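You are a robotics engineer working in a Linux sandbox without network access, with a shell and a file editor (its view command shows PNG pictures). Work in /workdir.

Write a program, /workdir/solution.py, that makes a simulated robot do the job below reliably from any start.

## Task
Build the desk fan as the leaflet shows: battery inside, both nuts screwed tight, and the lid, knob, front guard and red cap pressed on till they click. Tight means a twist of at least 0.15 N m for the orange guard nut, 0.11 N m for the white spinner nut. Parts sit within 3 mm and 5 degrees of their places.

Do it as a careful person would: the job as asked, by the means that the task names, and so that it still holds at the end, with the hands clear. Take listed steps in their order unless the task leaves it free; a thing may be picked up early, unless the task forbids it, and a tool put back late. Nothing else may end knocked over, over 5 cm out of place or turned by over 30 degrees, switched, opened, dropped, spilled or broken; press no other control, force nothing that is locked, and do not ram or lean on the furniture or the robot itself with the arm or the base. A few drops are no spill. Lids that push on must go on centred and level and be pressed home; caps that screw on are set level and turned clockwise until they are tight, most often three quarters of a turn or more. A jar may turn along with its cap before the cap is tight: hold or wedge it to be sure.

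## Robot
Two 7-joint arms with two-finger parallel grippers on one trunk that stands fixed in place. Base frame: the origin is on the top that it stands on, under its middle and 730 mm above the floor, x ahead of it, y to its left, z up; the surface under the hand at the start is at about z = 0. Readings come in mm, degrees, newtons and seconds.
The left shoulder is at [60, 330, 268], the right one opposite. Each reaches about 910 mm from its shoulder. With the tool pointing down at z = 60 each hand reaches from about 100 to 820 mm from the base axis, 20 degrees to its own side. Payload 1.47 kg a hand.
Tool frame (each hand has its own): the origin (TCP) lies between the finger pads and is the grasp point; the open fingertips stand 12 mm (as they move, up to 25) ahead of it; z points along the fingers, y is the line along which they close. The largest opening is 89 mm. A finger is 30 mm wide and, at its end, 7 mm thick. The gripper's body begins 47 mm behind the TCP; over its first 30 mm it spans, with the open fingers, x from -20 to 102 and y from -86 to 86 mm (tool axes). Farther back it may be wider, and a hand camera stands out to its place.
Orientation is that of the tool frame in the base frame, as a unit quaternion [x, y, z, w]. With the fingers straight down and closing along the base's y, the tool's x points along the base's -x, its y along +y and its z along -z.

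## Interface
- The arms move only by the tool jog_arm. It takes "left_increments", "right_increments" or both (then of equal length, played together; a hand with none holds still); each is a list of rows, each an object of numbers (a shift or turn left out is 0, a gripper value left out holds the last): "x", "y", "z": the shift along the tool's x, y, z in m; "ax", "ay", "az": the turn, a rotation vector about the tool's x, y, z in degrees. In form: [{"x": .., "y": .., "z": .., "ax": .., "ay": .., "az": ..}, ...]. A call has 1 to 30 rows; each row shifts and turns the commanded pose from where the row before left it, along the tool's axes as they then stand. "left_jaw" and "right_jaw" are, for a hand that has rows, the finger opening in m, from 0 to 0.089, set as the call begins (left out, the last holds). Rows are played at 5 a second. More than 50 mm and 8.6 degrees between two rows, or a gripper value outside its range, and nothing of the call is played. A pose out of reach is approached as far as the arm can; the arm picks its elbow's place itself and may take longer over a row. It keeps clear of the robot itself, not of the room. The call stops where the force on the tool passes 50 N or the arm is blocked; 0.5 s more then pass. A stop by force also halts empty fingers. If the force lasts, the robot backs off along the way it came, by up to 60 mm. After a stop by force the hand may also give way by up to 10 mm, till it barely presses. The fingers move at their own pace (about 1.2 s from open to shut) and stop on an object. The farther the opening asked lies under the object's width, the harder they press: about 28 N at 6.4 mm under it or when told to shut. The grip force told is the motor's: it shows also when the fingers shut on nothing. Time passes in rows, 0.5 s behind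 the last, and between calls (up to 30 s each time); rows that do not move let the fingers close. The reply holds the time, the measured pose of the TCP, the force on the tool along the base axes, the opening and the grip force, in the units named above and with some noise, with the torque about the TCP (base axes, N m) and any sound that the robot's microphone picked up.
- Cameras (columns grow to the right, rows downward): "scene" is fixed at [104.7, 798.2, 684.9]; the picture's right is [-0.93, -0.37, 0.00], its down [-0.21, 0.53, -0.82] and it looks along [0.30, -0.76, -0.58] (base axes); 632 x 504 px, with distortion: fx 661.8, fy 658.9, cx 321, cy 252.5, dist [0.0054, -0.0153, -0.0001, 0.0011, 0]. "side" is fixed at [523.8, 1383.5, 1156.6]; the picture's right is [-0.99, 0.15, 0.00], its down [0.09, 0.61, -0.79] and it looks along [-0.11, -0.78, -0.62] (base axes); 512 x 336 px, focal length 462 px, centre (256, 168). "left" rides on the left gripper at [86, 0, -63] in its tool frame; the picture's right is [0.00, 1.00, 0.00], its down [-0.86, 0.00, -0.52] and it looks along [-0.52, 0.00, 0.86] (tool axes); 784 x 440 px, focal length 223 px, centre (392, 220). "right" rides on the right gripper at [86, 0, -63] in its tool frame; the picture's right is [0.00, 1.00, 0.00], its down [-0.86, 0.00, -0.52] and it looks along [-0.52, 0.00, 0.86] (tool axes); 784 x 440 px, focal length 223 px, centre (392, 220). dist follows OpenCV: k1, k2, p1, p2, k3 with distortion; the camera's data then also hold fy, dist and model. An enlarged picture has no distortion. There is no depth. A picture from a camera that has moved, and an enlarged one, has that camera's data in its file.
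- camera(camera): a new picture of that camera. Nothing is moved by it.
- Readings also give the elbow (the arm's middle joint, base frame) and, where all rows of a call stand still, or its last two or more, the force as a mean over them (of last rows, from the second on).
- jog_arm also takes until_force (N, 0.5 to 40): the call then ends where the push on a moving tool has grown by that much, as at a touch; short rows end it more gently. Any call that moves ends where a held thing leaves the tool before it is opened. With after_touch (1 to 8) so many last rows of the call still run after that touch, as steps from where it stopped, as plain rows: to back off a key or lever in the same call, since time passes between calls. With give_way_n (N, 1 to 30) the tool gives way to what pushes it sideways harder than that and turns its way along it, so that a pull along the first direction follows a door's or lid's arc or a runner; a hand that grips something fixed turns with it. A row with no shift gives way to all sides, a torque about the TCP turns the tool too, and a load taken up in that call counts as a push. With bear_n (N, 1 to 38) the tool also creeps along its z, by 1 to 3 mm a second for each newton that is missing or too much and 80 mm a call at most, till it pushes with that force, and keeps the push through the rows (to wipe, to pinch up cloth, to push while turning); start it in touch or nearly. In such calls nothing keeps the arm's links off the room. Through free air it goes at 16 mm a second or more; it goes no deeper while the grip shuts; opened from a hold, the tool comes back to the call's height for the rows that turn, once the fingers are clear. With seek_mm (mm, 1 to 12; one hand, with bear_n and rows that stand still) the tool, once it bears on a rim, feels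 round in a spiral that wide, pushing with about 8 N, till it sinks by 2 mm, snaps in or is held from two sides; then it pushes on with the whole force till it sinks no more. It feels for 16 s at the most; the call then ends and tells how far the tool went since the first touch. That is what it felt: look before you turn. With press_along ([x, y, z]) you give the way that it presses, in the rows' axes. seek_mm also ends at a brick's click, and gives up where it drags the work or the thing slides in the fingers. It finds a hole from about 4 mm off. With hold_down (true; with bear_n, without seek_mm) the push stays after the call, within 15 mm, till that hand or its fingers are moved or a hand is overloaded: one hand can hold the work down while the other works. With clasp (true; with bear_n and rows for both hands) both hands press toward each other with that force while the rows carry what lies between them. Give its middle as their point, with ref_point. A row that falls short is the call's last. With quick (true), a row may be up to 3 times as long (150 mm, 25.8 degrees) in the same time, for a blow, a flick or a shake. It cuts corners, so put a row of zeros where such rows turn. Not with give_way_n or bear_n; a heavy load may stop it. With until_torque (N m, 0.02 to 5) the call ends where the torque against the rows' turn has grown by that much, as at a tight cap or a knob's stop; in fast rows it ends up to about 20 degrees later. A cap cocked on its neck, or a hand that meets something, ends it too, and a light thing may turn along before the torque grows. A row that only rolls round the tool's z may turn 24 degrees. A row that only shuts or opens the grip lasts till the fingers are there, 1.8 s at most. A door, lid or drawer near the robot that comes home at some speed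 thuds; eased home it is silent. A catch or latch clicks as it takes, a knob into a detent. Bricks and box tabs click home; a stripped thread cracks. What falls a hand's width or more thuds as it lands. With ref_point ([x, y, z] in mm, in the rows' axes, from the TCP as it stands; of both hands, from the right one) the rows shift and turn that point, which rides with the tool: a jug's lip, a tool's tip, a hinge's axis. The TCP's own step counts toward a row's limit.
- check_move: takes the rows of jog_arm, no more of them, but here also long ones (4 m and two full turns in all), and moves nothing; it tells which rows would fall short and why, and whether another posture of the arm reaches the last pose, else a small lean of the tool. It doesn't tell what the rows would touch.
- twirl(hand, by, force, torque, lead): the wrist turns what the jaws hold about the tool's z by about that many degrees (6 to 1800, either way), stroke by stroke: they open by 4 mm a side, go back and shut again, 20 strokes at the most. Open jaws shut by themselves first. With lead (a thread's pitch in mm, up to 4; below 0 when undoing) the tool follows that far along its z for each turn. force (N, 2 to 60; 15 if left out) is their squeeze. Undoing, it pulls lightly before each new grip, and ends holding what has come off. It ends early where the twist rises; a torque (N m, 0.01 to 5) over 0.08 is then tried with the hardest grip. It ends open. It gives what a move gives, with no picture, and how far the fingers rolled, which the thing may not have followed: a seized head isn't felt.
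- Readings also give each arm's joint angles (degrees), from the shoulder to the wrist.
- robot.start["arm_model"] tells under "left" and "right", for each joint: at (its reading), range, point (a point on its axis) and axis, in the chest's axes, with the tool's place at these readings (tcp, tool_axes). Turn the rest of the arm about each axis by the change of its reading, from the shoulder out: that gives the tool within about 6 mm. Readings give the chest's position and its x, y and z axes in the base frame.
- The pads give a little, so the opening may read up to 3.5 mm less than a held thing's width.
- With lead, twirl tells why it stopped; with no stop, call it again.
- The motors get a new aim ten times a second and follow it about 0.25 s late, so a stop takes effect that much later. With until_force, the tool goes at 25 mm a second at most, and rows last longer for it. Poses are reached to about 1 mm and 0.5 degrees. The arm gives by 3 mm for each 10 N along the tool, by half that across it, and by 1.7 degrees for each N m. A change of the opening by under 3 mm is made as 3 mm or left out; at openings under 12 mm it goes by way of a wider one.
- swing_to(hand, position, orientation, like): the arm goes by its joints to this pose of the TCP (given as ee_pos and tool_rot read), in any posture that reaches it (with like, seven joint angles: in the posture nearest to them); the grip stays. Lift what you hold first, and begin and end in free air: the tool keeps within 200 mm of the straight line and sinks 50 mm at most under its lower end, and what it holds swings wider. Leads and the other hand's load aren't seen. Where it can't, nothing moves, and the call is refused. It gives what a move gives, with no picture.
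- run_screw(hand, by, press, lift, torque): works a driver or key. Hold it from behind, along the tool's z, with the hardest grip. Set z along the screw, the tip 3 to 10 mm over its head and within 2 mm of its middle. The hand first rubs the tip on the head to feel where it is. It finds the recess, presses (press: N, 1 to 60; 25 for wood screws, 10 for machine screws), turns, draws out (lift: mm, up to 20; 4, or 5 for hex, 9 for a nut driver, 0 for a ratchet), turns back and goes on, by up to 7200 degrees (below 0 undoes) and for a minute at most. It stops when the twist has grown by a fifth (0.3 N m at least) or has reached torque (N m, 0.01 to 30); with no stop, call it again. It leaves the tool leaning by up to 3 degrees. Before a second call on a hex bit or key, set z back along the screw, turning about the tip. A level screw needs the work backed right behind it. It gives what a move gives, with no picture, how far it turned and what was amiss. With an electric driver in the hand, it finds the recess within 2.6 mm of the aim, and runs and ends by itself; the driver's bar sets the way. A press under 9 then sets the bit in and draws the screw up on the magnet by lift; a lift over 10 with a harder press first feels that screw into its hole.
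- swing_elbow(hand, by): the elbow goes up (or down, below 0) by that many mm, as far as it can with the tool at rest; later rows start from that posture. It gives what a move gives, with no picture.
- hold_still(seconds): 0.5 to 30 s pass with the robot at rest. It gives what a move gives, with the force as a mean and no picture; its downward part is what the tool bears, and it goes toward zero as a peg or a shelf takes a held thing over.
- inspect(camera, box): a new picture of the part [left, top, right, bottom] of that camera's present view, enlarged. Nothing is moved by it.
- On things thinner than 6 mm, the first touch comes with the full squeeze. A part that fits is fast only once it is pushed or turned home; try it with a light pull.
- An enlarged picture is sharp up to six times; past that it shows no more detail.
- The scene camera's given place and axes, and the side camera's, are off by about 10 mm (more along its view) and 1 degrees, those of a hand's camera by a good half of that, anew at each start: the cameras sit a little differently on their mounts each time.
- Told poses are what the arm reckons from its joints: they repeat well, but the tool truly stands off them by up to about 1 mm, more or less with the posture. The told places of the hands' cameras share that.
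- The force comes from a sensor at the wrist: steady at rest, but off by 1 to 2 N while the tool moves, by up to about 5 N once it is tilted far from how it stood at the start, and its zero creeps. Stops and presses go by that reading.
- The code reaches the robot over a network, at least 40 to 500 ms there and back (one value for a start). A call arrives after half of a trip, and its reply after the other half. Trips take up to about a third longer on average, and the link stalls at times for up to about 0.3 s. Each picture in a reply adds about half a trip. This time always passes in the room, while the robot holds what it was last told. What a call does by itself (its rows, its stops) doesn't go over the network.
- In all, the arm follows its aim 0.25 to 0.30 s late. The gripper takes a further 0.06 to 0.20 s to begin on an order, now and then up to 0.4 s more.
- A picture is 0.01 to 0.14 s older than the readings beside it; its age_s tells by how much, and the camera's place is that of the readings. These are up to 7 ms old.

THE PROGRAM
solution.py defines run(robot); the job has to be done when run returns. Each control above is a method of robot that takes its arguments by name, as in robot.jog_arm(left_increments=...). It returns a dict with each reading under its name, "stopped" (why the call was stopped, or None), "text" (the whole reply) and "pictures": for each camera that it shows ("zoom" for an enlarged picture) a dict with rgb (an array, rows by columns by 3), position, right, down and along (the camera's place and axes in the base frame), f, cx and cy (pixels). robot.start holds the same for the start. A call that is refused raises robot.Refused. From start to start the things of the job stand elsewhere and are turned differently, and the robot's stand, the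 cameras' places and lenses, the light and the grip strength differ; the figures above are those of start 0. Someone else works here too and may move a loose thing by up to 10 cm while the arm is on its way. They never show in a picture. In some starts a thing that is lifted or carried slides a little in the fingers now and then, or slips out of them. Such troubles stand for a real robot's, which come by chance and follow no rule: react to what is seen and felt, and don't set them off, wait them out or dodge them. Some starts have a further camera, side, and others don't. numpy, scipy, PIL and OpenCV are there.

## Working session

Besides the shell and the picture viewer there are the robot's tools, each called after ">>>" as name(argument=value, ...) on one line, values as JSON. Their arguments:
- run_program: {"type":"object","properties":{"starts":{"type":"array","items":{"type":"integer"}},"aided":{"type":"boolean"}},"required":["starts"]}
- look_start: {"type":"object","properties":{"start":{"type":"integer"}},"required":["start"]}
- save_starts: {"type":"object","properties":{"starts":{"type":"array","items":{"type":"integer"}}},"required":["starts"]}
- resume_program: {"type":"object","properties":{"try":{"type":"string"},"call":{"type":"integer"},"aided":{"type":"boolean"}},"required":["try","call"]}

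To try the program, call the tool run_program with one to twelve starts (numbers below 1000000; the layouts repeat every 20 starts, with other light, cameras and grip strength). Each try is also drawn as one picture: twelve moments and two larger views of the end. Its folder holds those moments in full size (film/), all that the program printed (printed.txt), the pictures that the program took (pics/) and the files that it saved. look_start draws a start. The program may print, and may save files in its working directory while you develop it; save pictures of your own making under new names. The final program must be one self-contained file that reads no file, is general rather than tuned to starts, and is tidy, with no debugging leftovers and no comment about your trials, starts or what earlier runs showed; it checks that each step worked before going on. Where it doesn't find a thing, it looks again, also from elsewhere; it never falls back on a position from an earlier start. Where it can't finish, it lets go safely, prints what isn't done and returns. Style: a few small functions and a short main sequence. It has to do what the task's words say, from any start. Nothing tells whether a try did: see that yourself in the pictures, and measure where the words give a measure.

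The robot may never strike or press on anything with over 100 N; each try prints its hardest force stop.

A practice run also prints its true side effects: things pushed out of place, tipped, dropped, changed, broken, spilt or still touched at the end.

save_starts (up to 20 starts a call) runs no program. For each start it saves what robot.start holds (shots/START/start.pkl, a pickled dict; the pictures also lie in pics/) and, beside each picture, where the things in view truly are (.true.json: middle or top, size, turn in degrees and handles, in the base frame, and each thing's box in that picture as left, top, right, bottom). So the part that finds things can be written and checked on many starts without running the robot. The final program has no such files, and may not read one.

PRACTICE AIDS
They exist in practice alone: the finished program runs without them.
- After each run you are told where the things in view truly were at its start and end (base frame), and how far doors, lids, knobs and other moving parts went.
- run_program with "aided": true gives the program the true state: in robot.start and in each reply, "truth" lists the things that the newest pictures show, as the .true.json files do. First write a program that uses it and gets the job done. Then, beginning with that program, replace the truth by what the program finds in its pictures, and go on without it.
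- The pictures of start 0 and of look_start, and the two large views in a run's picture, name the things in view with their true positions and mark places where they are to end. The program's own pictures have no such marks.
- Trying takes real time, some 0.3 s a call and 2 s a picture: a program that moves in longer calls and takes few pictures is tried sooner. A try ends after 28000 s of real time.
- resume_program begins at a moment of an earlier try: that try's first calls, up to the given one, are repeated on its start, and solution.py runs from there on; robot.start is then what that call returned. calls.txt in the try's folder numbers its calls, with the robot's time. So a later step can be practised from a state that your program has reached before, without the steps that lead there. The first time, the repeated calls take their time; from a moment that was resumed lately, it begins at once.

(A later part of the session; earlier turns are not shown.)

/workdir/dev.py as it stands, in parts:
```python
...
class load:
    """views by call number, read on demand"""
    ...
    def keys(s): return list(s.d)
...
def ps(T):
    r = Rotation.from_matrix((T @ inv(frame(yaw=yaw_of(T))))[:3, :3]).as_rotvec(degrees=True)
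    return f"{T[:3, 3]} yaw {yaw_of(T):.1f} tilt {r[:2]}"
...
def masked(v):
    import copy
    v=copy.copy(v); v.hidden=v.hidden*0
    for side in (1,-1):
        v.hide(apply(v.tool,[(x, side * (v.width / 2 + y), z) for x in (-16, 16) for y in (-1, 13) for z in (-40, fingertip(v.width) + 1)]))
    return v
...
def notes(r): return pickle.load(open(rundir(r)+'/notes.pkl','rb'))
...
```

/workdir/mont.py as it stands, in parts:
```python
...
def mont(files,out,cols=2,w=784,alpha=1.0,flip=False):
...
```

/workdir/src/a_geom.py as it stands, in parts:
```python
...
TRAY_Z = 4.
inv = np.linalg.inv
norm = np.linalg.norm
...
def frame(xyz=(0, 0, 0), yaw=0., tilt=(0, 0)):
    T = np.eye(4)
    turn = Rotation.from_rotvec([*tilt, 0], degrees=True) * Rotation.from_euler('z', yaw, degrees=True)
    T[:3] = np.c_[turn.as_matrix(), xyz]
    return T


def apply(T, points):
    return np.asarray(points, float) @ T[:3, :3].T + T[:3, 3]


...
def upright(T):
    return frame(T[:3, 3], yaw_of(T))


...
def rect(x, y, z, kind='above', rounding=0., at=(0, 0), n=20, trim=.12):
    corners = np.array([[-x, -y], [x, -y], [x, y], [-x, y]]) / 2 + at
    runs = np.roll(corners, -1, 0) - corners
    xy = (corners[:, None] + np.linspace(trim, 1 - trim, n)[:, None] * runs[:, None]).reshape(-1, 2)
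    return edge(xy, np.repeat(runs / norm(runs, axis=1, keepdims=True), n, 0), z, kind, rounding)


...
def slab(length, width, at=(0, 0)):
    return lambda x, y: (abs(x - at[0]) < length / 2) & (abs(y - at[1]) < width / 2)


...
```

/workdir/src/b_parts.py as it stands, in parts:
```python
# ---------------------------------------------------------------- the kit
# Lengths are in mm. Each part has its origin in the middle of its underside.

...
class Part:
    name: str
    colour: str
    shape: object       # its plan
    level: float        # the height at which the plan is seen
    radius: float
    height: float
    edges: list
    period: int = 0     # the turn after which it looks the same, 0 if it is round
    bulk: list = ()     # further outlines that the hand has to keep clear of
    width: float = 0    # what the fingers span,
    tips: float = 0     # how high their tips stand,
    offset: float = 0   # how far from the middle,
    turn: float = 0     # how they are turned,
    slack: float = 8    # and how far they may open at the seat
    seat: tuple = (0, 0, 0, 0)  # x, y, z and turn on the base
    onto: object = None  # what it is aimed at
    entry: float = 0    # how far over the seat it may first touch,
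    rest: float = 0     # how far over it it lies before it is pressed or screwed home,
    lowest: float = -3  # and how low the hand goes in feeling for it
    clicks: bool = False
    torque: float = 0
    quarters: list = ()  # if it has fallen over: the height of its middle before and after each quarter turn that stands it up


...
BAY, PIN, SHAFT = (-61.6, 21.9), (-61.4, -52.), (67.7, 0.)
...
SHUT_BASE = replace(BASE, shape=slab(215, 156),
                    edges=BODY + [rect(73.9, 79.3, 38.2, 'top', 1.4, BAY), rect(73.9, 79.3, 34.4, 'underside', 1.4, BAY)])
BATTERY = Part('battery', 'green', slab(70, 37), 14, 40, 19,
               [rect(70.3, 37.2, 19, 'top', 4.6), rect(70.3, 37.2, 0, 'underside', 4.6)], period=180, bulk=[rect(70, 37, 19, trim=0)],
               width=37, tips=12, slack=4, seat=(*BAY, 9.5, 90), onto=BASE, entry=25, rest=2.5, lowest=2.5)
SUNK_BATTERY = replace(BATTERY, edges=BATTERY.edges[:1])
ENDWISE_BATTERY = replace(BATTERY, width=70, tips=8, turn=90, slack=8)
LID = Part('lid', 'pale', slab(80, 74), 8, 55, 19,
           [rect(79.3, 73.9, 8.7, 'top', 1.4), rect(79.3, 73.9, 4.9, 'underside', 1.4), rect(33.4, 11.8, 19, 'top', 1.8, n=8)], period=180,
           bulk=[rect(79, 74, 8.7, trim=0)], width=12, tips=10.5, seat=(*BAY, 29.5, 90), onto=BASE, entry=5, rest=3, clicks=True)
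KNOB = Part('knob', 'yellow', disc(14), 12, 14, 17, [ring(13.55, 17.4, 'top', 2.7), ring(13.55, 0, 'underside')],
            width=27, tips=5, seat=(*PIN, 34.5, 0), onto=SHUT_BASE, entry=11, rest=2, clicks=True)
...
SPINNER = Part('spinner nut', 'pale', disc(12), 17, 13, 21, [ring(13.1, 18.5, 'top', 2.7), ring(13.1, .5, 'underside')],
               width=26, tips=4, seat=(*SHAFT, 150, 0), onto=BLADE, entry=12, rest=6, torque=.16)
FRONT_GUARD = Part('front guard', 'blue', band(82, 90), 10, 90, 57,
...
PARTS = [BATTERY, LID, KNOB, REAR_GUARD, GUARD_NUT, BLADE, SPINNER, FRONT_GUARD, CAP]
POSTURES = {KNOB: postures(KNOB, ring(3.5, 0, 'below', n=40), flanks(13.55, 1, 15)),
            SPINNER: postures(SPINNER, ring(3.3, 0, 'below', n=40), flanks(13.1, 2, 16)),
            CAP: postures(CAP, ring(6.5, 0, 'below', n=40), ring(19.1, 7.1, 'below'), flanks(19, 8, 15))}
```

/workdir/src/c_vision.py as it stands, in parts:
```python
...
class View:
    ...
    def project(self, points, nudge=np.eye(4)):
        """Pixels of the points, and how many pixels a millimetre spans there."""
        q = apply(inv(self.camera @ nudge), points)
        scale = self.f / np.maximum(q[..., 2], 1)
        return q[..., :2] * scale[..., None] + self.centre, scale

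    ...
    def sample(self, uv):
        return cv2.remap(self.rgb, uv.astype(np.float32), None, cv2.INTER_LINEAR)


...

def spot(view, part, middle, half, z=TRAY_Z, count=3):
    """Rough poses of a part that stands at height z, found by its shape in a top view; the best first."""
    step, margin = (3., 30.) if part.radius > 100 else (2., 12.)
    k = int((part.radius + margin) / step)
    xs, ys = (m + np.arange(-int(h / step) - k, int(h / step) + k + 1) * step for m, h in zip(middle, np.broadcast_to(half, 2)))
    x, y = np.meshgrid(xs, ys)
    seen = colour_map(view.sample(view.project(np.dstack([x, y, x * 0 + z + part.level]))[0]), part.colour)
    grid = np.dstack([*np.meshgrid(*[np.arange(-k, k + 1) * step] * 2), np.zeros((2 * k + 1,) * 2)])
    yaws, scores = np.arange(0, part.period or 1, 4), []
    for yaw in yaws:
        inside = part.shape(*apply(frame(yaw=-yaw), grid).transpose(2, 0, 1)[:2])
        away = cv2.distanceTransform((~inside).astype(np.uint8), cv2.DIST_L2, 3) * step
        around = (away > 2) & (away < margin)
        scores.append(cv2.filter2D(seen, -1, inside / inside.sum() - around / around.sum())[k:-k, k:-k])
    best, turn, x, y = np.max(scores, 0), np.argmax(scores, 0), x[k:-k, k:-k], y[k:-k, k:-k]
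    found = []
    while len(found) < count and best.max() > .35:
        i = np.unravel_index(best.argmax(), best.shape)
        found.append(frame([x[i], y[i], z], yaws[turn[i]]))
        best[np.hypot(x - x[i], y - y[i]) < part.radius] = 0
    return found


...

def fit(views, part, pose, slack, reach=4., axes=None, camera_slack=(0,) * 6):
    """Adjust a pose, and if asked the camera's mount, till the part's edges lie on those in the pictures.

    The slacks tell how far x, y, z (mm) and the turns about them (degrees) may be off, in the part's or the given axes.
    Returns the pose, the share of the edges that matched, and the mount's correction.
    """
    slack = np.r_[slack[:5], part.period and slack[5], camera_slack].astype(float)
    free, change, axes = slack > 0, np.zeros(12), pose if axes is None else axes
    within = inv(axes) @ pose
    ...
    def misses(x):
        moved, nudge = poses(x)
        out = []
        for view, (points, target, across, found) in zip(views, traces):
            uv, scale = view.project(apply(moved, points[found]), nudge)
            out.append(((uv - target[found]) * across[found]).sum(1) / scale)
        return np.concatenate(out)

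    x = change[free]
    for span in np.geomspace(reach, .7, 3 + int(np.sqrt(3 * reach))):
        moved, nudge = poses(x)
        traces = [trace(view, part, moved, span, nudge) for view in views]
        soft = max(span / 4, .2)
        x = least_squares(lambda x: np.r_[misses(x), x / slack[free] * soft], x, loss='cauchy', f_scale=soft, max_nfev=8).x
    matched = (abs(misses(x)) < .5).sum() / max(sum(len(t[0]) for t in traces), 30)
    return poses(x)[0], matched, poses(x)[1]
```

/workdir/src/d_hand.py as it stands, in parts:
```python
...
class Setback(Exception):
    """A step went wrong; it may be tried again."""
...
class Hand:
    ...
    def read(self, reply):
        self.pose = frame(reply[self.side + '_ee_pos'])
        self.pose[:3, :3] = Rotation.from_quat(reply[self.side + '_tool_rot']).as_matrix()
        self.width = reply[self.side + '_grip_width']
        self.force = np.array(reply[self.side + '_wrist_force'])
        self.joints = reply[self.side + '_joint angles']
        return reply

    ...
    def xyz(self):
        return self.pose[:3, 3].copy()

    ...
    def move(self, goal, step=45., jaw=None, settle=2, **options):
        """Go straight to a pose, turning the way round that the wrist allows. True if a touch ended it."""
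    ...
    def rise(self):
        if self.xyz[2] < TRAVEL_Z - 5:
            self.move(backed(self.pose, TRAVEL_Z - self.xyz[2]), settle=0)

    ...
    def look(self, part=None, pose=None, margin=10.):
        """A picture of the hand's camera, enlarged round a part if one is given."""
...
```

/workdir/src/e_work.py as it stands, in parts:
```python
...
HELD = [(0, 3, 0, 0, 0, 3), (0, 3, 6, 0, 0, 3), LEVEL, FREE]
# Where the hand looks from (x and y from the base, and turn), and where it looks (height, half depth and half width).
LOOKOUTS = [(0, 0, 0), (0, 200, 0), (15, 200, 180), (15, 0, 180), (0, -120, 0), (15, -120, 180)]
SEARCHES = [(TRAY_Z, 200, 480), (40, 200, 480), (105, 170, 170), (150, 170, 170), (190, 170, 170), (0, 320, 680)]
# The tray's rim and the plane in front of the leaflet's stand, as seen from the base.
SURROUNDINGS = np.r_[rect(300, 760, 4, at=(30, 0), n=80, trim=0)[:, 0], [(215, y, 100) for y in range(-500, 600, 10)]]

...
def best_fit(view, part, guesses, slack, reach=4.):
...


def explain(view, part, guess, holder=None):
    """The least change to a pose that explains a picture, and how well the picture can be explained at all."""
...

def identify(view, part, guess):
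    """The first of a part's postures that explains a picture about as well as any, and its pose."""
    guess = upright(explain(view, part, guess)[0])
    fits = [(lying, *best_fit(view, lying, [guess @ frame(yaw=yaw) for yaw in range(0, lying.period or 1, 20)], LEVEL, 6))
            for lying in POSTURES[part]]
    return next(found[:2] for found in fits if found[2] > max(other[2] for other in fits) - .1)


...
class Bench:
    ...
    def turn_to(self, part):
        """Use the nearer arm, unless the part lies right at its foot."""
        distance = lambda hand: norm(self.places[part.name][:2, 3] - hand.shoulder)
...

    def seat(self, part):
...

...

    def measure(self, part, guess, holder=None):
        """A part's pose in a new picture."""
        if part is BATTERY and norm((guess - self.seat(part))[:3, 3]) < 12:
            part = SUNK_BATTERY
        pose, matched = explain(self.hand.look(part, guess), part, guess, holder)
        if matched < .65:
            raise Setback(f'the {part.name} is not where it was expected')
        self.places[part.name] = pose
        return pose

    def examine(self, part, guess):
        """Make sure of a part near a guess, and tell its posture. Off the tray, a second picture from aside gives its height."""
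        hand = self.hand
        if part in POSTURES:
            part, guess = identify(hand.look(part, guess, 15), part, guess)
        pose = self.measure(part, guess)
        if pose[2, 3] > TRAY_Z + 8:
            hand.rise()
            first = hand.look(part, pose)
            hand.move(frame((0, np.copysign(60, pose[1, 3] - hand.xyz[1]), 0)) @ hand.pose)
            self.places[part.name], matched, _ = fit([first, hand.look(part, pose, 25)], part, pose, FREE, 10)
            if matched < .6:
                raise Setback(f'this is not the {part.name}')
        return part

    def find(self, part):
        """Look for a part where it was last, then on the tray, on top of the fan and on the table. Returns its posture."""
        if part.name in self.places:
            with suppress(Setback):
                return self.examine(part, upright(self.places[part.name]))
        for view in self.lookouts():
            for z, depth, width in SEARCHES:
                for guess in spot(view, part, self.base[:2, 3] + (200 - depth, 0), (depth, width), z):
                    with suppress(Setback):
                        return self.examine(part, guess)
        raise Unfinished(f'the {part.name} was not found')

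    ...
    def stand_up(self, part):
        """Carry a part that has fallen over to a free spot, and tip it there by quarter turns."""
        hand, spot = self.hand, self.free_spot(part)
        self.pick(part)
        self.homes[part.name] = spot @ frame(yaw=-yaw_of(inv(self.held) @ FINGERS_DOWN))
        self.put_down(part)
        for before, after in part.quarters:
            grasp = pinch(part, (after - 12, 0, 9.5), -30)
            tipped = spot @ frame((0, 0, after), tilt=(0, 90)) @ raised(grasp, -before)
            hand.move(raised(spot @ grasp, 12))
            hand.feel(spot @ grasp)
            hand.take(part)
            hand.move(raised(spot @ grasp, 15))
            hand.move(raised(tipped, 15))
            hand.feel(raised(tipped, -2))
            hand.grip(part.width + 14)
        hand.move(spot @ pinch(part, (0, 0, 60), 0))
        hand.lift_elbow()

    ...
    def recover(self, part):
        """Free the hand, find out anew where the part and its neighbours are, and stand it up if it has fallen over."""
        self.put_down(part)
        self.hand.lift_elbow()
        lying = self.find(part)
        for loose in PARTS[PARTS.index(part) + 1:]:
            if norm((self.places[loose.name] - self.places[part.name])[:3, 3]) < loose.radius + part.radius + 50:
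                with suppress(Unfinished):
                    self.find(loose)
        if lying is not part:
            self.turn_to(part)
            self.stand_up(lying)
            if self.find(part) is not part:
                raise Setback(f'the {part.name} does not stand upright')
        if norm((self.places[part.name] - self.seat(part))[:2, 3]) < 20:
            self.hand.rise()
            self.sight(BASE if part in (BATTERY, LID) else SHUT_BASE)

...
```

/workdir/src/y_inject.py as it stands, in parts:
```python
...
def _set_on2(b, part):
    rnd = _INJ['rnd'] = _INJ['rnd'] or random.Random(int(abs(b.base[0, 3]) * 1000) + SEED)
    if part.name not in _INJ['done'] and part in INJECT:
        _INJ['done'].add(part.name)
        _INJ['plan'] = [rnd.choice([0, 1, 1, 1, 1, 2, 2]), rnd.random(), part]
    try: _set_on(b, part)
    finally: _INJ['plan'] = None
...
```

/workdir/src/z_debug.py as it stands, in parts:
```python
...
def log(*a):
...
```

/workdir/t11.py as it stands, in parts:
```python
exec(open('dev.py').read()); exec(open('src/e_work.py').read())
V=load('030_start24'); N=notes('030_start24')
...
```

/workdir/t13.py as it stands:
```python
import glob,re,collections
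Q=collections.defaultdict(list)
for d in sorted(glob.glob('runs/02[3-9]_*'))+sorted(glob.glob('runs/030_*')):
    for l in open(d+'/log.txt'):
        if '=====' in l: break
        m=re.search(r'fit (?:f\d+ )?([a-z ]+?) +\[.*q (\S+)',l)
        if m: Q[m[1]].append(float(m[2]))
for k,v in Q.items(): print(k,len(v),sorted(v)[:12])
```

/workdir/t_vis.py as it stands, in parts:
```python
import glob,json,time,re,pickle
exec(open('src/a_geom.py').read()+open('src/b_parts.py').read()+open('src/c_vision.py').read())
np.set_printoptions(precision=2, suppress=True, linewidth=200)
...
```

```bash
cd /workdir && sed -i 's/q (\\S+)/q \\*?(\\S+)/' t13.py && python3 t13.py; python3 -c "
import pickle
N=pickle.load(open('runs/025_start32/notes.pkl','rb')); print(len(N)); print({k:(v if not hasattr(v,'shape') else v.shape) for k,v in N[30].items()})
"; grep -c . runs/025_start32/log.txt; grep -E " (fit|held) " runs/025_start32/log.txt | sed -n '1,3p;20,24p' | cut -c1-200; ls *.py
```

```text
battery 39 [0.0, 0.1, 0.88, 1.0, 1.0, 1.0, 1.0, 1.0, 1.0, 1.0, 1.0, 1.0]
lid 65 [0.88, 0.94, 0.95, 0.95, 0.95, 0.96, 0.96, 0.96, 0.96, 0.96, 0.96, 0.96]
knob 55 [0.24, 0.38, 0.43, 0.71, 0.71, 0.75, 0.76, 1.0, 1.0, 1.0, 1.0, 1.0]
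rear guard 25 [0.55, 0.77, 0.8, 0.86, 0.87, 0.88, 0.91, 0.91, 0.91, 0.92, 0.92, 0.93]
guard nut 46 [0.6, 0.88, 0.94, 0.95, 0.98, 0.99, 0.99, 0.99, 0.99, 0.99, 0.99, 0.99]
blade 66 [0.11, 0.46, 0.78, 0.79, 0.79, 0.79, 0.82, 0.83, 0.84, 0.85, 0.85, 0.86]
spinner nut 44 [0.0, 0.76, 0.98, 0.98, 1.0, 1.0, 1.0, 1.0, 1.0, 1.0, 1.0, 1.0]
front guard 25 [0.85, 0.85, 0.87, 0.9, 0.9, 0.91, 0.91, 0.91, 0.92, 0.92, 0.92, 0.92]
red cap 46 [0.0, 0.07, 0.77, 1.0, 1.0, 1.0, 1.0, 1.0, 1.0, 1.0, 1.0, 1.0]
94
{'call': 156, 'part': 'knob', 'shut': False, 'guess': (4, 4), 'pose': (4, 4), 'fits': [(array([[ 7.04405561e-01, -7.09698030e-01,  1.42706857e-03,
         2.22062148e+02],
       [ 7.09855930e-01,  7.04339115e-01, -2.92344561e-03,
        -5.15293088e+01],
       [ 1.06043703e-03,  2.99967954e-03,  1.00004616e+00,
         6.10891557e+01],
       [ 0.00000000e+00,  0.00000000e+00,  0.00000000e+00,
         1.00000000e+00]]), np.float64(1.0)), (array([[ 7.04405561e-01, -7.09698030e-01,  1.42706857e-03,
         2.22054217e+02],
       [ 7.09855930e-01,  7.04339115e-01, -2.92344561e-03,
        -5.15279623e+01],
       [ 1.06043703e-03,  2.99967954e-03,  1.00004616e+00,
         6.10991528e+01],
       [ 0.00000000e+00,  0.00000000e+00,  0.00000000e+00,
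         1.00000000e+00]]), np.float64(1.0)), (array([[ 7.04405561e-01, -7.09698030e-01,  1.42706857e-03,
         2.22014016e+02],
       [ 7.09855930e-01,  7.04339115e-01, -2.92344561e-03,
        -4.99788888e+01],
       [ 1.06043703e-03,  2.99967954e-03,  1.00004616e+00,
         6.20479279e+01],
       [ 0.00000000e+00,  0.00000000e+00,  0.00000000e+00,
         1.00000000e+00]]), np.float64(1.0)), (array([[ 7.04884138e-01, -7.09195206e-01,  6.38954856e-03,
         2.21991633e+02],
       [ 7.09355647e-01,  7.04845210e-01,  2.03104852e-03,
        -5.01073517e+01],
       [-5.95396700e-03,  3.02725550e-03,  1.00002964e+00,
         6.19748157e+01],
       [ 0.00000000e+00,  0.00000000e+00,  0.00000000e+00,
         1.00000000e+00]]), np.float64(1.0))], 'truth': None}
480
[ 44   104s]    fit battery [388.61 134.48   4.  ] yaw -0.0 tilt [0. 0.] q *1.00 1.00 1.00 moved [1.33 1.12 0.  ]
[ 47   107s]    fit lid [ 223.54 -152.88    4.  ] yaw 90.0 tilt [0. 0.] q *0.97 0.97 0.97 moved [ 0.26 -0.24  0.  ]
[ 50   110s]    fit knob [ 213.47 -241.02    4.  ] yaw 0.0 tilt [0. 0.] q *1.00 1.00 1.00 moved [ 0.19 -0.38  0.  ]
[107   220s]    fit lid [ 223.88 -151.76   34.  ] yaw 89.8 tilt [ 0. -0.] q *0.90 1.00 1.00 1.00 moved [ 0.64 -0.    0.  ]
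[110   226s]    fit lid [222.75  21.72 234.6 ] yaw 89.4 tilt [-0.03  0.36] q *0.92 0.90 0.85 1.00 moved [ 0.19 -0.   -0.  ]
[111   226s]    fit base [283.66  -0.75   4.  ] yaw -0.1 tilt [0. 0.] q *0.63 moved [-0.17 -0.06  0.  ]
[113   230s]    fit lid [222.21  21.    50.5 ] yaw 90.2 tilt [ 0.09 -0.11] q *0.92 0.93 0.94 1.00 moved [-0.23 -0.   -0.  ]
[120   242s]    fit lid [222.13  21.97  34.  ] yaw 89.9 tilt [ 0.21 -0.04] q *0.90 0.99 0.92 1.00 moved [ 0.06 -0.    0.  ]
col.py
dev.py
g1.py
g2.py
g3.py
g4.py
geo.py
lib0.py
mont.py
pk.py
refit.py
refit2.py
rep2.py
replay.py
solution.py
solution_025.py
t1.py
t10.py
t11.py
t12.py
t13.py
t2.py
t3.py
t4.py
t5.py
t6.py
t7.py
t8.py
t9.py
t_vis.py
```

```bash
cd /workdir && cat > t14.py <<'EOF'
exec(open('dev.py').read()); exec(open('src/e_work.py').read())
import time
old_fit=fit
s=open('src/c_vision.py').read(); s=s[s.index('def fit('):]
s=s.replace("x = least_squares(lambda x: np.r_[misses(x), x / slack[free] * soft], x, loss='cauchy', f_scale=soft, max_nfev=8).x",
 "x = least_squares(lambda x: np.r_[np.sqrt(np.log1p((m := misses(x) / soft) ** 2)) * np.sign(m), x / slack[free] / 2], x, max_nfev=8).x")
exec(s); new_fit=fit
byname={p.name:p for p in PARTS}
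for r in sys.argv[1:]:
    V=load(r); T=[0,0]; n_=0
    for n in notes(r):
        if n['part']=='base' or n.get('kind')=='sight' or len(n.get('fits',[0,0]))==1 or n.get('quarters'): continue
        part=byname[n['part']]; v=masked(V[n['call']])
        held=n.get('kind')=='held' or len(n.get('fits',[]))==4
        if part is BATTERY and (n.get('sunk') or ('fits' in n and 8<n['guess'][2,3]<26 and n['call']>80)): part=SUNK_BATTERY
        out=[]
        for i,f in enumerate((old_fit,new_fit)):
            fit=f; t=time.time(); out.append(explain(v,part,n['guess'],v.tool if held else None)); T[i]+=time.time()-t
        d=norm((out[0][0]-out[1][0])[:3,3]); n_+=1
        if max(out[0][1],out[1][1])>.6 and (d>.5 or abs(out[0][1]-out[1][1])>.07):
            print(r,n['call'],part.name,'held' if held else '', '| old',ps(out[0][0]),round(out[0][1],2),'| new',ps(out[1][0]),round(out[1][1],2),n['truth'] or '',flush=True)
    print(r,n_,T)
EOF
(OMP_NUM_THREADS=1 python3 t14.py 030_start24 025_start35 025_start33 > o1.txt 2>&1 &) ; OMP_NUM_THREADS=1 timeout 560 python3 t14.py 030_start23 025_start32 025_start34 > o2.txt 2>&1; sleep 5; cat o1.txt o2.txt | sed 's/tilt \[0. 0.\]//g; s/  */ /g' | cut -c1-220
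```

```text
030_start24 84 battery held | old [423.24 15.58 32.96] yaw 84.5 tilt [-0.04 0. ] 1.0 | new [431.28 98.95 32.67] yaw 85.0 tilt [-0.17 0.01] 1.0 ([431.0, 94.0, 42.0], 84.0, 0)
030_start24 75 [20.289210319519043, 22.094432592391968]
025_start35 97 battery | old [222.06 21.37 13.57] yaw -90.3 1.0 | new [222.12 19.37 16.25] yaw -90.9 1.0 
025_start35 468 red cap held | old [ 221.97 -307.93 33.42] yaw 0.0 0.9 | new [ 221.75 -307.54 33. ] yaw 0.0 0.9 
025_start35 109 [36.551793813705444, 40.80530023574829]
025_start33 83 [25.968671321868896, 28.771806001663208]
030_start23 148 lid | old [268.07 -54.75 4. ] yaw 0.1 0.45 | new [267.8 -58.35 3.33] yaw -0.7 tilt [22.89 2.14] 0.62 ([275.0, 14.0, 44.0], -89.0, 0)
030_start23 161 lid | old [277.67 16.28 181.85] yaw 0.2 0.76 | new [277.61 15.82 180.76] yaw 0.2 0.76 ([275.0, 14.0, 44.0], -89.0, 0)
030_start23 169 lid | old [267.44 -56.1 0. ] yaw 0.2 0.43 | new [267.13 -59.58 -1.9 ] yaw -0.5 tilt [21.33 1.94] 0.62 ([275.0, 14.0, 44.0], -89.0, 0)
030_start23 179 lid | old [ 271.8 -102.54 122.22] yaw 91.5 tilt [-29.84 0.52] 0.85 | new [269.36 -72.28 77.11] yaw 90.2 0.75 ([275.0, 14.0, 44.0], -89.0, 0)
030_start23 187 lid | old [276.21 -71.93 150. ] yaw 0.2 0.58 | new [276.21 -71.93 150. ] yaw 0.2 0.67 ([275.0, 14.0, 44.0], -89.0, 0)
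030_start23 193 lid | old [273.5 -92.86 151.6 ] yaw 92.2 tilt [-45.12 0.7 ] 0.89 | new [264.94 -50.53 4.3 ] yaw 90.8 tilt [-13.1 0.54] 0.67 ([275.0, 14.0, 44.0], -89.0, 0)
030_start23 202 lid | old [405.78 -60.82 38.41] yaw 0.2 0.69 | new [406.26 -48.96 4. ] yaw 0.2 0.66 ([275.0, 14.0, 44.0], -89.0, 0)
030_start23 208 lid | old [273.37 16.89 29.69] yaw 90.7 0.79 | new [279.42 8.11 44.75] yaw 90.6 0.84 ([275.0, 14.0, 44.0], -89.0, 0)
030_start23 94 [48.203402519226074, 52.50851511955261]
025_start32 84 [23.262812614440918, 26.911525011062622]
025_start34 92 battery held | old [222.32 22.11 28.41] yaw -90.3 tilt [-0.05 0.18] 1.0 | new [222.18 21.59 28.91] yaw -90.3 tilt [-0.05 0.18] 1.0 
025_start34 159 battery | old [224.81 22.94 16.85] yaw -89.2 0.95 | new [222.12 24.01 13.39] yaw -89.2 0.98 
025_start34 90 [24.084009408950806, 27.85940647125244]
```

```bash
cd /workdir && python3 - <<'EOF'
import re
p='src/c_vision.py'; s=open(p).read()
s=s.replace("""    x = change[free]
    for span""","""    def residuals(x):
        miss = misses(x) / max(span / 4, .2)
        return np.r_[np.sign(miss) * np.sqrt(np.log1p(miss ** 2)), x / slack[free] / 2]

    x = change[free]
    for span""")
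s=s.replace("""        soft = max(span / 4, .2)
        x = least_squares(lambda x: np.r_[misses(x), x / slack[free] * soft], x, loss='cauchy', f_scale=soft, max_nfev=8).x
""","""        x = least_squares(residuals, x, max_nfev=8).x
""")
open(p,'w').write(s)
EOF
cat > t15.py <<'EOF'
exec(open('dev.py').read()); exec(open('src/e_work.py').read())
old=colour_map
def colour_map(rgb,colour):
    if colour=='edges':
        v=np.log(rgb.mean(2)+10)
        g=np.hypot(cv2.Sobel(v,-1,1,0),cv2.Sobel(v,-1,0,1))
        return np.clip(g/K,0,1)
    return old(rgb,colour)
OUT=replace(LID,colour='edges',shape=lambda x,y: slab(84,79)(x,y)&~slab(75,69)(x,y))
ims=[]
for r,base,truth in (('030_start21',(331,-103),(270,-80)),('030_start23',(336.5,-7),(275,14))):
    V=load(r)
    for c in V.keys():
        if c<140 or c>260: continue
        v=V[c]
        if v.f>230: continue
        v=masked(v)
        for K in (.3,.6,1):
            g=spot(v,OUT,base,(110,80),37)
            print(r,c,K,[ps(x)[:32] for x in g])
        x,y=np.meshgrid(np.arange(-150,150,2.)+base[0],np.arange(-150,150,2.)+base[1])
        top=v.sample(v.project(np.dstack([x,y,x*0+45]))[0]); K=.6
        ims.append(cv2.resize(np.hstack([top[:,:,::-1],np.dstack([colour_map(top,'edges')*255]*3)]).astype(np.uint8),None,fx=2,fy=2))
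mont(ims[:6],'m.png',3,w=520)
EOF
python3 t15.py
```

```text
030_start21 142 0.3 ['[263. -83.  37.] yaw 0.0 tilt [0']
030_start21 142 0.6 ['[263. -83.  37.] yaw 0.0 tilt [0']
030_start21 142 1 ['[263. -83.  37.] yaw 0.0 tilt [0', '[ 263. -143.   37.] yaw 0.0 tilt']
030_start21 171 0.3 ['[269. -81.  37.] yaw 88.0 tilt [']
030_start21 171 0.6 ['[269. -81.  37.] yaw 88.0 tilt [']
030_start21 171 1 ['[269. -81.  37.] yaw 88.0 tilt [', '[345. -63.  37.] yaw 0.0 tilt [0']
030_start21 206 0.3 ['[269. -85.  37.] yaw 88.0 tilt [']
030_start21 206 0.6 ['[269. -85.  37.] yaw 88.0 tilt [', '[345. -69.  37.] yaw 0.0 tilt [0']
030_start21 206 1 ['[269. -85.  37.] yaw 88.0 tilt [', '[345. -69.  37.] yaw 0.0 tilt [0', '[441. -49.  37.] yaw 96.0 tilt [']
030_start21 220 0.3 ['[269. -81.  37.] yaw 88.0 tilt [']
030_start21 220 0.6 ['[269. -81.  37.] yaw 88.0 tilt [']
030_start21 220 1 ['[269. -81.  37.] yaw 88.0 tilt [', '[345. -63.  37.] yaw 0.0 tilt [0']
030_start21 241 0.3 ['[269. -81.  37.] yaw 88.0 tilt [']
030_start21 241 0.6 ['[269. -81.  37.] yaw 88.0 tilt [']
030_start21 241 1 ['[269. -81.  37.] yaw 88.0 tilt [', '[345. -63.  37.] yaw 0.0 tilt [0']
030_start23 147 0.3 ['[274.5  13.   37. ] yaw 92.0 til']
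030_start23 147 0.6 ['[274.5  15.   37. ] yaw 92.0 til']
030_start23 147 1 ['[274.5  15.   37. ] yaw 92.0 til', '[350.5  33.   37. ] yaw 0.0 tilt']
030_start23 173 0.3 ['[274.5  11.   37. ] yaw 88.0 til']
030_start23 173 0.6 ['[274.5  11.   37. ] yaw 92.0 til', '[348.5  25.   37. ] yaw 92.0 til']
030_start23 173 1 ['[274.5  11.   37. ] yaw 92.0 til', '[446.5  43.   37. ] yaw 96.0 til']
030_start23 199 0.3 ['[280.5   9.   37. ] yaw 92.0 til']
030_start23 199 0.6 ['[278.5  11.   37. ] yaw 92.0 til']
030_start23 199 1 ['[278.5  11.   37. ] yaw 92.0 til']
030_start23 255 0.3 ['[274.5  13.   37. ] yaw 92.0 til']
030_start23 255 0.6 ['[274.5  13.   37. ] yaw 92.0 til']
030_start23 255 1 ['[274.5  13.   37. ] yaw 92.0 til', '[350.5  33.   37. ] yaw 0.0 tilt']
```

View /workdir/m.png

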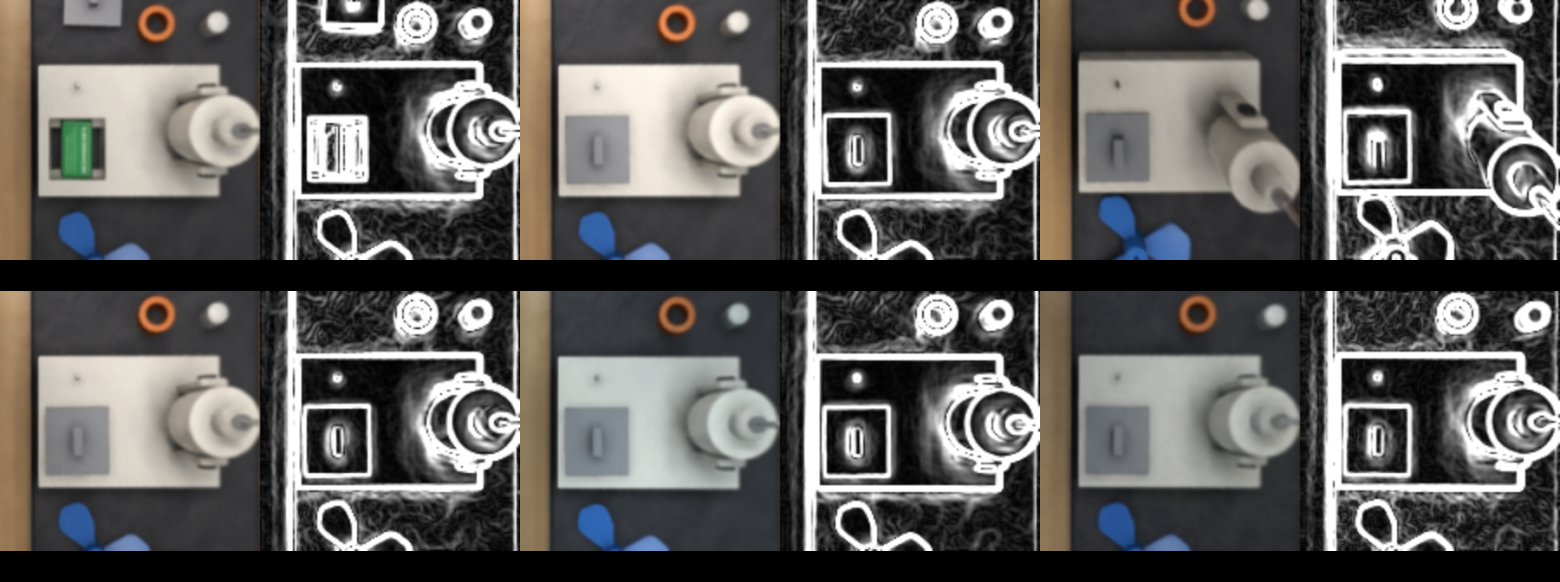

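```bash
cd /workdir && cat > t16.py <<'EOF'
exec(open('dev.py').read()); exec(open('src/e_work.py').read())
SIDE=replace(ENDWISE_BATTERY, height=37, tips=20, edges=[rect(70.3, 19, 37.2, 'top', 4.6), rect(70.3, 19, 0, 'underside', 4.6)], quarters=[(18.5, 9.5)])
POSTURES[BATTERY]=[BATTERY,SIDE]
def printed(view,pose):
    x,y=np.meshgrid(np.arange(-26,26,.5),np.arange(-12,12,.5))
    red=view.sample(view.project(apply(pose,np.dstack([x,y,x*0+19])))[0])
    return abs(np.diff(red[...,0],axis=1)).mean()/red[...,1].mean()
for r in sys.argv[1:]:
    V=load(r); k=0
    for n in notes(r):
        if n['part']!='battery' or n.get('kind')=='held' or len(n.get('fits',[]))==4: continue
        k+=1
        if k>(14 if r[:3]=='030' else 1): break
        v=masked(V[n['call']])
        s=''
        if r[:3]=='030':
            guess=upright(explain(v,BATTERY,n['guess'])[0])
            fits=[best_fit(v, lying, [guess @ frame(yaw=yaw) for yaw in range(0, lying.period or 1, 20)], LEVEL, 6) for lying in POSTURES[BATTERY]]
            s=' | '.join(f'{p[:3,3]} {q:.2f}' for p,q in fits)
        print(r,n['call'],'dist',round(norm((v.camera-n['pose'])[:3,3])),s,'print %.3f'%printed(v,n['pose']),n['truth'])
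EOF
(OMP_NUM_THREADS=1 python3 t16.py 030_start20 030_start21 > o1.txt 2>&1 &) ; OMP_NUM_THREADS=1 python3 t16.py 030_start24 $(ls runs | grep 025_) > o2.txt 2>&1; sleep 15; cat o1.txt o2.txt | sed 's/  */ /g'
```

```text
030_start20 44 dist 422 [437.74 83.93 5.22] 1.00 | [452.97 99.6 -27.96] 0.70 print 0.067 ([439.0, 85.0, 14.0], 0.0, 0)
030_start20 76 dist 166 [439.06 85.24 4.33] 1.00 | [434.22 82.88 -20.51] 0.91 print 0.100 ([439.0, 85.0, 14.0], 0.0, 0)
030_start20 83 dist 130 [439.38 85.44 4.17] 1.00 | [430.78 82.37 -21.54] 0.94 print 0.094 ([439.0, 85.0, 14.0], 0.0, 0)
030_start20 93 dist 354 [438.53 73.42 0.38] 0.09 | [439.61 92.02 14.83] 0.11 print 0.013 ([392.0, 84.0, 23.0], -11.0, 90)
030_start20 96 dist 397 [380.25 67.86 39.48] 0.46 | [391.53 84.05 4.67] 0.95 print 0.003 ([392.0, 84.0, 23.0], -11.0, 90)
030_start20 102 dist 159 [390.84 74.99 22.41] 0.58 | [390.04 75.03 22.3 ] 0.61 print 0.012 ([392.0, 84.0, 23.0], -11.0, 90)
030_start20 107 dist 185 [393.55 92.71 22.16] 0.58 | [391.87 83.91 4.05] 1.00 print 0.008 ([392.0, 84.0, 23.0], -11.0, 90)
030_start20 112 dist 398 [380.26 67.9 39.22] 0.46 | [391.4 84.1 4.6] 0.96 print 0.003 ([392.0, 84.0, 23.0], -11.0, 90)
030_start20 118 dist 159 [392.5 74.91 22.95] 0.57 | [391.53 74.92 22.76] 0.62 print 0.012 ([392.0, 84.0, 23.0], -11.0, 90)
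030_start20 123 dist 183 [393.7 92.99 21.8 ] 0.60 | [392.02 84.24 3.71] 0.99 print 0.008 ([392.0, 84.0, 23.0], -11.0, 90)
030_start20 128 dist 397 [399.23 82.71 6.17] 0.41 | [398.33 81.12 7.79] 0.46 print 0.004 ([392.0, 84.0, 23.0], -11.0, 90)
030_start20 134 dist 158 [391.26 74.96 22.61] 0.55 | [389.97 75.02 22.41] 0.62 print 0.012 ([392.0, 84.0, 23.0], -11.0, 90)
030_start20 139 dist 183 [393.7 92.84 22.3 ] 0.59 | [392.04 84.19 4.23] 1.00 print 0.007 ([392.0, 84.0, 23.0], -11.0, 90)
030_start20 144 dist 398 [380.43 68.05 39.47] 0.46 | [391.65 84.23 4.7 ] 0.96 print 0.004 ([392.0, 84.0, 23.0], -11.0, 90)
030_start21 43 dist 415 [436.28 31.01 4.74] 1.00 | [460.67 56.96 -48.99] 0.88 print 0.067 ([437.0, 33.0, 14.0], 0.0, 0)
030_start21 75 dist 177 [435.91 32.93 4.21] 1.00 | [430.87 30.3 -21.28] 0.93 print 0.102 ([437.0, 33.0, 14.0], 0.0, 0)
030_start21 80 dist 140 [435.93 32.93 4.15] 0.96 | [438.56 29.44 12.08] 0.86 print 0.102 ([437.0, 33.0, 14.0], 0.0, 0)
030_start21 90 dist 427 [435.83 32.93 4. ] 0.00 | [435.83 32.93 4. ] 0.00 print 0.007 ([308.0, -53.0, 48.0], -78.0, 0)
030_start21 93 dist 335 [308.02 -51.99 36.02] 1.00 | [317.53 -49.55 15.95] 0.84 print 0.061 ([308.0, -53.0, 48.0], -78.0, 0)
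030_start21 102 dist 164 [308.62 -53.49 38.17] 1.00 | [310.61 -48.15 49.45] 0.93 print 0.067 ([308.0, -53.0, 48.0], -78.0, 0)
030_start21 109 dist 127 [308.43 -53.41 38.33] 0.99 | [304.59 -43.01 56.34] 0.89 print 0.082 ([308.0, -53.0, 48.0], -78.0, 0)
030_start21 125 dist 170 [270.15 -81.71 12.18] 0.75 | [264.45 -83.78 24.97] 0.82 print 0.060 ([270.0, -80.0, 23.0], -90.0, 0)
030_start24 44 dist 438 [436.91 94.31 4.36] 1.00 | [461.91 101.08 -33.89] 0.66 print 0.061 ([438.0, 94.0, 14.0], 84.0, 0)
030_start24 76 dist 152 [438.29 93.64 4.13] 1.00 | [435.22 91.16 0.07] 0.90 print 0.123 ([438.0, 94.0, 14.0], 84.0, 0)
030_start24 81 dist 116 [438.49 93.87 4.13] 0.94 | [437.37 93.97 4.57] 0.67 print 0.134 ([438.0, 94.0, 14.0], 84.0, 0)
030_start24 95 dist 159 [409.05 113.71 4.19] 0.29 | [411.7 111.87 4.64] 0.36 print 0.020 ([387.0, 116.0, 14.0], 84.0, 0)
030_start24 100 dist 199 [409.09 113.71 4.45] 0.34 | [411.68 113.35 4.15] 0.33 print 0.021 ([387.0, 116.0, 14.0], 84.0, 0)
030_start24 105 dist 406 [386.92 116.58 3.03] 0.75 | [404.48 127.37 -26.99] 0.66 print 0.069 ([387.0, 116.0, 14.0], 84.0, 0)
030_start24 111 dist 159 [387.06 115.83 4.24] 1.00 | [391.12 116.69 8.24] 0.90 print 0.052 ([387.0, 116.0, 14.0], 84.0, 0)
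030_start24 118 dist 121 [387.32 116.05 4.45] 1.00 | [391.72 112.68 -1.93] 0.86 print 0.067 ([387.0, 116.0, 14.0], 84.0, 0)
030_start24 128 dist 398 [387.36 115.74 4. ] 0.00 | [387.36 115.74 4. ] 0.00 print 0.006 ([243.0, 42.0, 48.0], -61.0, 0)
030_start24 131 dist 316 [242.73 41.96 36.71] 1.00 | [250.61 46.29 18.71] 0.95 print 0.082 ([243.0, 42.0, 48.0], -61.0, 0)
030_start24 138 dist 158 [242.79 41.56 37.83] 0.99 | [241.05 37.47 48.14] 0.89 print 0.100 ([243.0, 42.0, 48.0], -61.0, 0)
030_start24 143 dist 119 [242.97 41.63 37.86] 1.00 | [240.09 39.7 38.33] 0.91 print 0.096 ([243.0, 42.0, 48.0], -61.0, 0)
030_start24 159 dist 159 [219.36 28.13 4.11] 0.78 | [218.72 32.27 -8.15] 0.76 print 0.100 ([221.0, 20.0, 23.0], -90.0, 0)
025_start32 44 dist 422 print 0.064 None
025_start33 44 dist 423 print 0.056 None
025_start34 44 dist 424 print 0.062 None
025_start35 44 dist 434 print 0.059 None
025_start36 44 dist 416 print 0.064 None
025_start37 43 dist 433 print 0.056 None
025_start38 44 dist 420 print 0.057 None
025_start39 44 dist 417 print 0.058 None
025_start41 43 dist 409 print 0.054 None
025_start43 44 dist 414 print 0.052 None
025_start46 43 dist 413 print 0.055 None
025_start48 43 dist 427 print 0.060 None
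```

```bash
cd /workdir && cp -r src src_v5 && python3 - <<'EOF'
def sub(p, pairs):
    s=open(p).read()
    for a,b in pairs:
        assert s.count(a)==1,(p,a,s.count(a))
        s=s.replace(a,b)
    open(p,'w').write(s)
sub('src/b_parts.py',[
("    bulk: list = ()     # further","    likeness: float = .65  # the share of its edges that has to match when it is searched for\n    bulk: list = ()     # further"),
("ENDWISE_BATTERY = replace(BATTERY, width=70, tips=8, turn=90, slack=8)\n",
 """ENDWISE_BATTERY = replace(BATTERY, width=70, tips=8, turn=90, slack=8)
FLIPPED_BATTERY = replace(ENDWISE_BATTERY, quarters=[(9.5, 18.5), (18.5, 9.5)])
EDGEWISE_BATTERY = replace(ENDWISE_BATTERY, height=37, tips=26, quarters=[(18.5, 9.5)],
                           edges=[rect(70.3, 19, 37.2, 'top', 4.6), rect(70.3, 19, 0, 'underside', 4.6)])
"""),
("           bulk=[rect(79, 74, 8.7, trim=0)], width=12,","           likeness=.85, bulk=[rect(79, 74, 8.7, trim=0)], width=12,"),
("               width=26, tips=4, seat=(*SHAFT, 150, 0)","               likeness=.8, width=26, tips=4, seat=(*SHAFT, 150, 0)"),
("POSTURES = {KNOB:","POSTURES = {BATTERY: [BATTERY, EDGEWISE_BATTERY],\n            KNOB:"),
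])
sub('src/c_vision.py',[
('''def spot(view, part, middle, half, z=TRAY_Z, count=3):
    """Rough poses of a part that stands at height z, found by its shape in a top view; the best first."""''',
'''def edge_map(rgb):
    shade = np.log(rgb.mean(2) + 10)
    return np.minimum(np.hypot(cv2.Sobel(shade, -1, 1, 0), cv2.Sobel(shade, -1, 0, 1)) / .6, 1)


def spot(view, part, middle, half, z=TRAY_Z, outline=False, count=3):
    """Rough poses of a part that stands at height z, found in a top view by its colour or its outline; the best first."""'''),
('''    seen = colour_map(view.sample(view.project(np.dstack([x, y, x * 0 + z + part.level]))[0]), part.colour)
''','''    top = view.sample(view.project(np.dstack([x, y, x * 0 + z + part.level]))[0])
    seen = edge_map(top) if outline else colour_map(top, part.colour)
'''),
('''        away = cv2.distanceTransform((~inside)''','''        if outline:
            inside = cv2.morphologyEx(inside.astype(np.uint8), cv2.MORPH_GRADIENT, np.ones((3, 3))) > 0
        away = cv2.distanceTransform((~inside)'''),
])
sub('src/e_work.py',[
('''and where it looks (height, half depth and half width).''','''and where it looks (half depth, half width, height, by outline).'''),
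('''SEARCHES = [(TRAY_Z, 200, 480), (40, 200, 480), (105, 170, 170), (150, 170, 170), (190, 170, 170), (0, 320, 680)]''',
 '''SEARCHES = [(200, 480, TRAY_Z, False), (160, 90, 37, True), (200, 480, 40, False),
            (170, 170, 105, False), (170, 170, 150, False), (170, 170, 190, False), (320, 680, 0, False)]'''),
('''def identify(view, part, guess):
    """The first of a part's postures that explains a picture about as well as any, and its pose."""
    guess = upright(explain(view, part, guess)[0])
    fits = [(lying, *best_fit(view, lying, [guess @ frame(yaw=yaw) for yaw in range(0, lying.period or 1, 20)], LEVEL, 6))
            for lying in POSTURES[part]]
    return next(found[:2] for found in fits if found[2] > max(other[2] for other in fits) - .1)
''','''def label_shows(view, battery):
    x, y = np.meshgrid(np.arange(-26, 26, .5), np.arange(-12, 12, .5))
    face = view.sample(view.project(apply(battery, np.dstack([x, y, x * 0 + BATTERY.height])))[0])
    return abs(np.diff(face[..., 0])).mean() > .025 * face[..., 1].mean()


def identify(view, part, guess):
    """The first of a part's postures that explains a picture about as well as any, and its pose."""
    guesses = upright(guess), upright(explain(view, part, guess)[0])
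    turned = lambda lying: [guess @ frame(yaw=yaw) for guess in guesses for yaw in range(0, lying.period or 1, 20)]
    fits = [(lying, *best_fit(view, lying, turned(lying), LEVEL, 6)) for lying in POSTURES[part]]
    lying, pose, _ = next(found for found in fits if found[2] > max(other[2] for other in fits) - .1)
    return FLIPPED_BATTERY if lying is BATTERY and not label_shows(view, pose) else lying, pose
'''),
('''    def measure(self, part, guess, holder=None):
        """A part's pose in a new picture."""
        if part is BATTERY and norm((guess - self.seat(part))[:3, 3]) < 12:
            part = SUNK_BATTERY
        pose, matched''','''    def visible(self, part, pose):
        """Only the battery's top shows once it is down in its bay."""
        sunk = part is BATTERY and norm((pose - self.seat(part))[:2, 3]) < 15 and pose[2, 3] < 26
        return SUNK_BATTERY if sunk else part

    def measure(self, part, guess, holder=None):
        """A part's pose in a new picture."""
        part = self.visible(part, guess)
        pose, matched'''),
('''        hand = self.hand
        if part in POSTURES:
            part, guess = identify(hand.look(part, guess, 15), part, guess)
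        pose = self.measure(part, guess)
        if pose[2, 3] > TRAY_Z + 8:
            hand.rise()
            first = hand.look(part, pose)
            hand.move(frame((0, np.copysign(60, pose[1, 3] - hand.xyz[1]), 0)) @ hand.pose)
            self.places[part.name], matched, _ = fit([first, hand.look(part, pose, 25)], part, pose, FREE, 10)
            if matched < .6:
                raise Setback(f'this is not the {part.name}')
        return part
''','''        hand, part = self.hand, self.visible(part, guess)
        view = hand.look(part, guess, 15)
        if part in POSTURES:
            part, guess = identify(view, part, guess)
        pose, matched = explain(view, part, guess)
        if matched > part.likeness and (pose[2, 3] > TRAY_Z + 8 or SHUT_BASE.shape(*(inv(self.base) @ pose)[:2, 3])):
            hand.rise()
            view = hand.look(part, pose)
            hand.move(frame((0, np.copysign(60, pose[1, 3] - hand.xyz[1]), 0)) @ hand.pose)
            pose, matched, _ = fit([view, hand.look(part, pose, 25)], part, pose, FREE, 10)
            matched += .08
        if matched <= part.likeness or (inv(self.base) @ pose)[0, 3] > LEAFLET - 15:
            raise Setback(f'this is not the {part.name}')
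        self.places[part.name] = pose
        return part
'''),
("                return self.examine(part, upright(self.places[part.name]))","                return self.examine(part, self.places[part.name])"),
('''            for z, depth, width in SEARCHES:
                for guess in spot(view, part, self.base[:2, 3] + (200 - depth, 0), (depth, width), z):''',
'''            for depth, width, z, outline in SEARCHES:
                for guess in spot(view, part, self.base[:2, 3] + (200 - depth, 0), (depth, width), z, outline):'''),
('''SURROUNDINGS = np.r_[rect(300, 760, 4, at=(30, 0), n=80, trim=0)[:, 0], [(215, y, 100)''','''LEAFLET = 215
SURROUNDINGS = np.r_[rect(300, 760, 4, at=(30, 0), n=80, trim=0)[:, 0], [(LEAFLET, y, 100)'''),
('''        if lying is not part:
            self.turn_to(part)
            self.stand_up(lying)
            if self.find(part) is not part:''','''        if lying.quarters:
            self.turn_to(part)
            self.stand_up(lying)
            if self.find(part).quarters:'''),
])
EOF
sed -i 's/^INJECT, SEED = .*/INJECT, SEED = [BATTERY, LID, GUARD_NUT, BLADE, SPINNER, FRONT_GUARD, CAP], 1/' src/y_inject.py; grep -n "hand.rise()" -B3 -A3 src/e_work.py | head -30
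```

```text
146-            part, guess = identify(view, part, guess)
147-        pose, matched = explain(view, part, guess)
148-        if matched > part.likeness and (pose[2, 3] > TRAY_Z + 8 or SHUT_BASE.shape(*(inv(self.base) @ pose)[:2, 3])):
149:            hand.rise()
150-            view = hand.look(part, pose)
151-            hand.move(frame((0, np.copysign(60, pose[1, 3] - hand.xyz[1]), 0)) @ hand.pose)
152-            pose, matched, _ = fit([view, hand.look(part, pose, 25)], part, pose, FREE, 10)
--
364-            if self.find(part).quarters:
365-                raise Setback(f'the {part.name} does not stand upright')
366-        if norm((self.places[part.name] - self.seat(part))[:2, 3]) < 20:
367:            self.hand.rise()
368-            self.sight(BASE if part in (BATTERY, LID) else SHUT_BASE)
369-
370-    def build(self, part):
```

```bash
cd /workdir && python3 - <<'EOF'
def sub(p, pairs):
    s=open(p).read()
    for a,b in pairs:
        assert s.count(a)==1,(p,a,s.count(a))
        s=s.replace(a,b)
    open(p,'w').write(s)
sub('src/e_work.py',[
("        if matched > part.likeness and (pose","        sure = matched > part.likeness\n        if sure and (pose"),
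("            matched += .08\n        if matched <= part.likeness or","            sure = matched > .6\n        if not sure or"),
])
sub('src/y_inject.py',[("[0, 1, 1, 1, 1, 2, 2]","[0, 0, 1, 1, 2, 2, 2]")])
EOF
sed -i 's/^INJECT, SEED = .*/INJECT, SEED = [GUARD_NUT, BLADE, SPINNER, FRONT_GUARD, CAP], 1/' src/y_inject.py; ./build.sh e_work.py; cat src/y_inject.py >> solution.py; python3 -m pyflakes solution.py 2>/dev/null | head; echo "raise SystemExit" > /dev/null
```

```text
1022 ../solution.py
```

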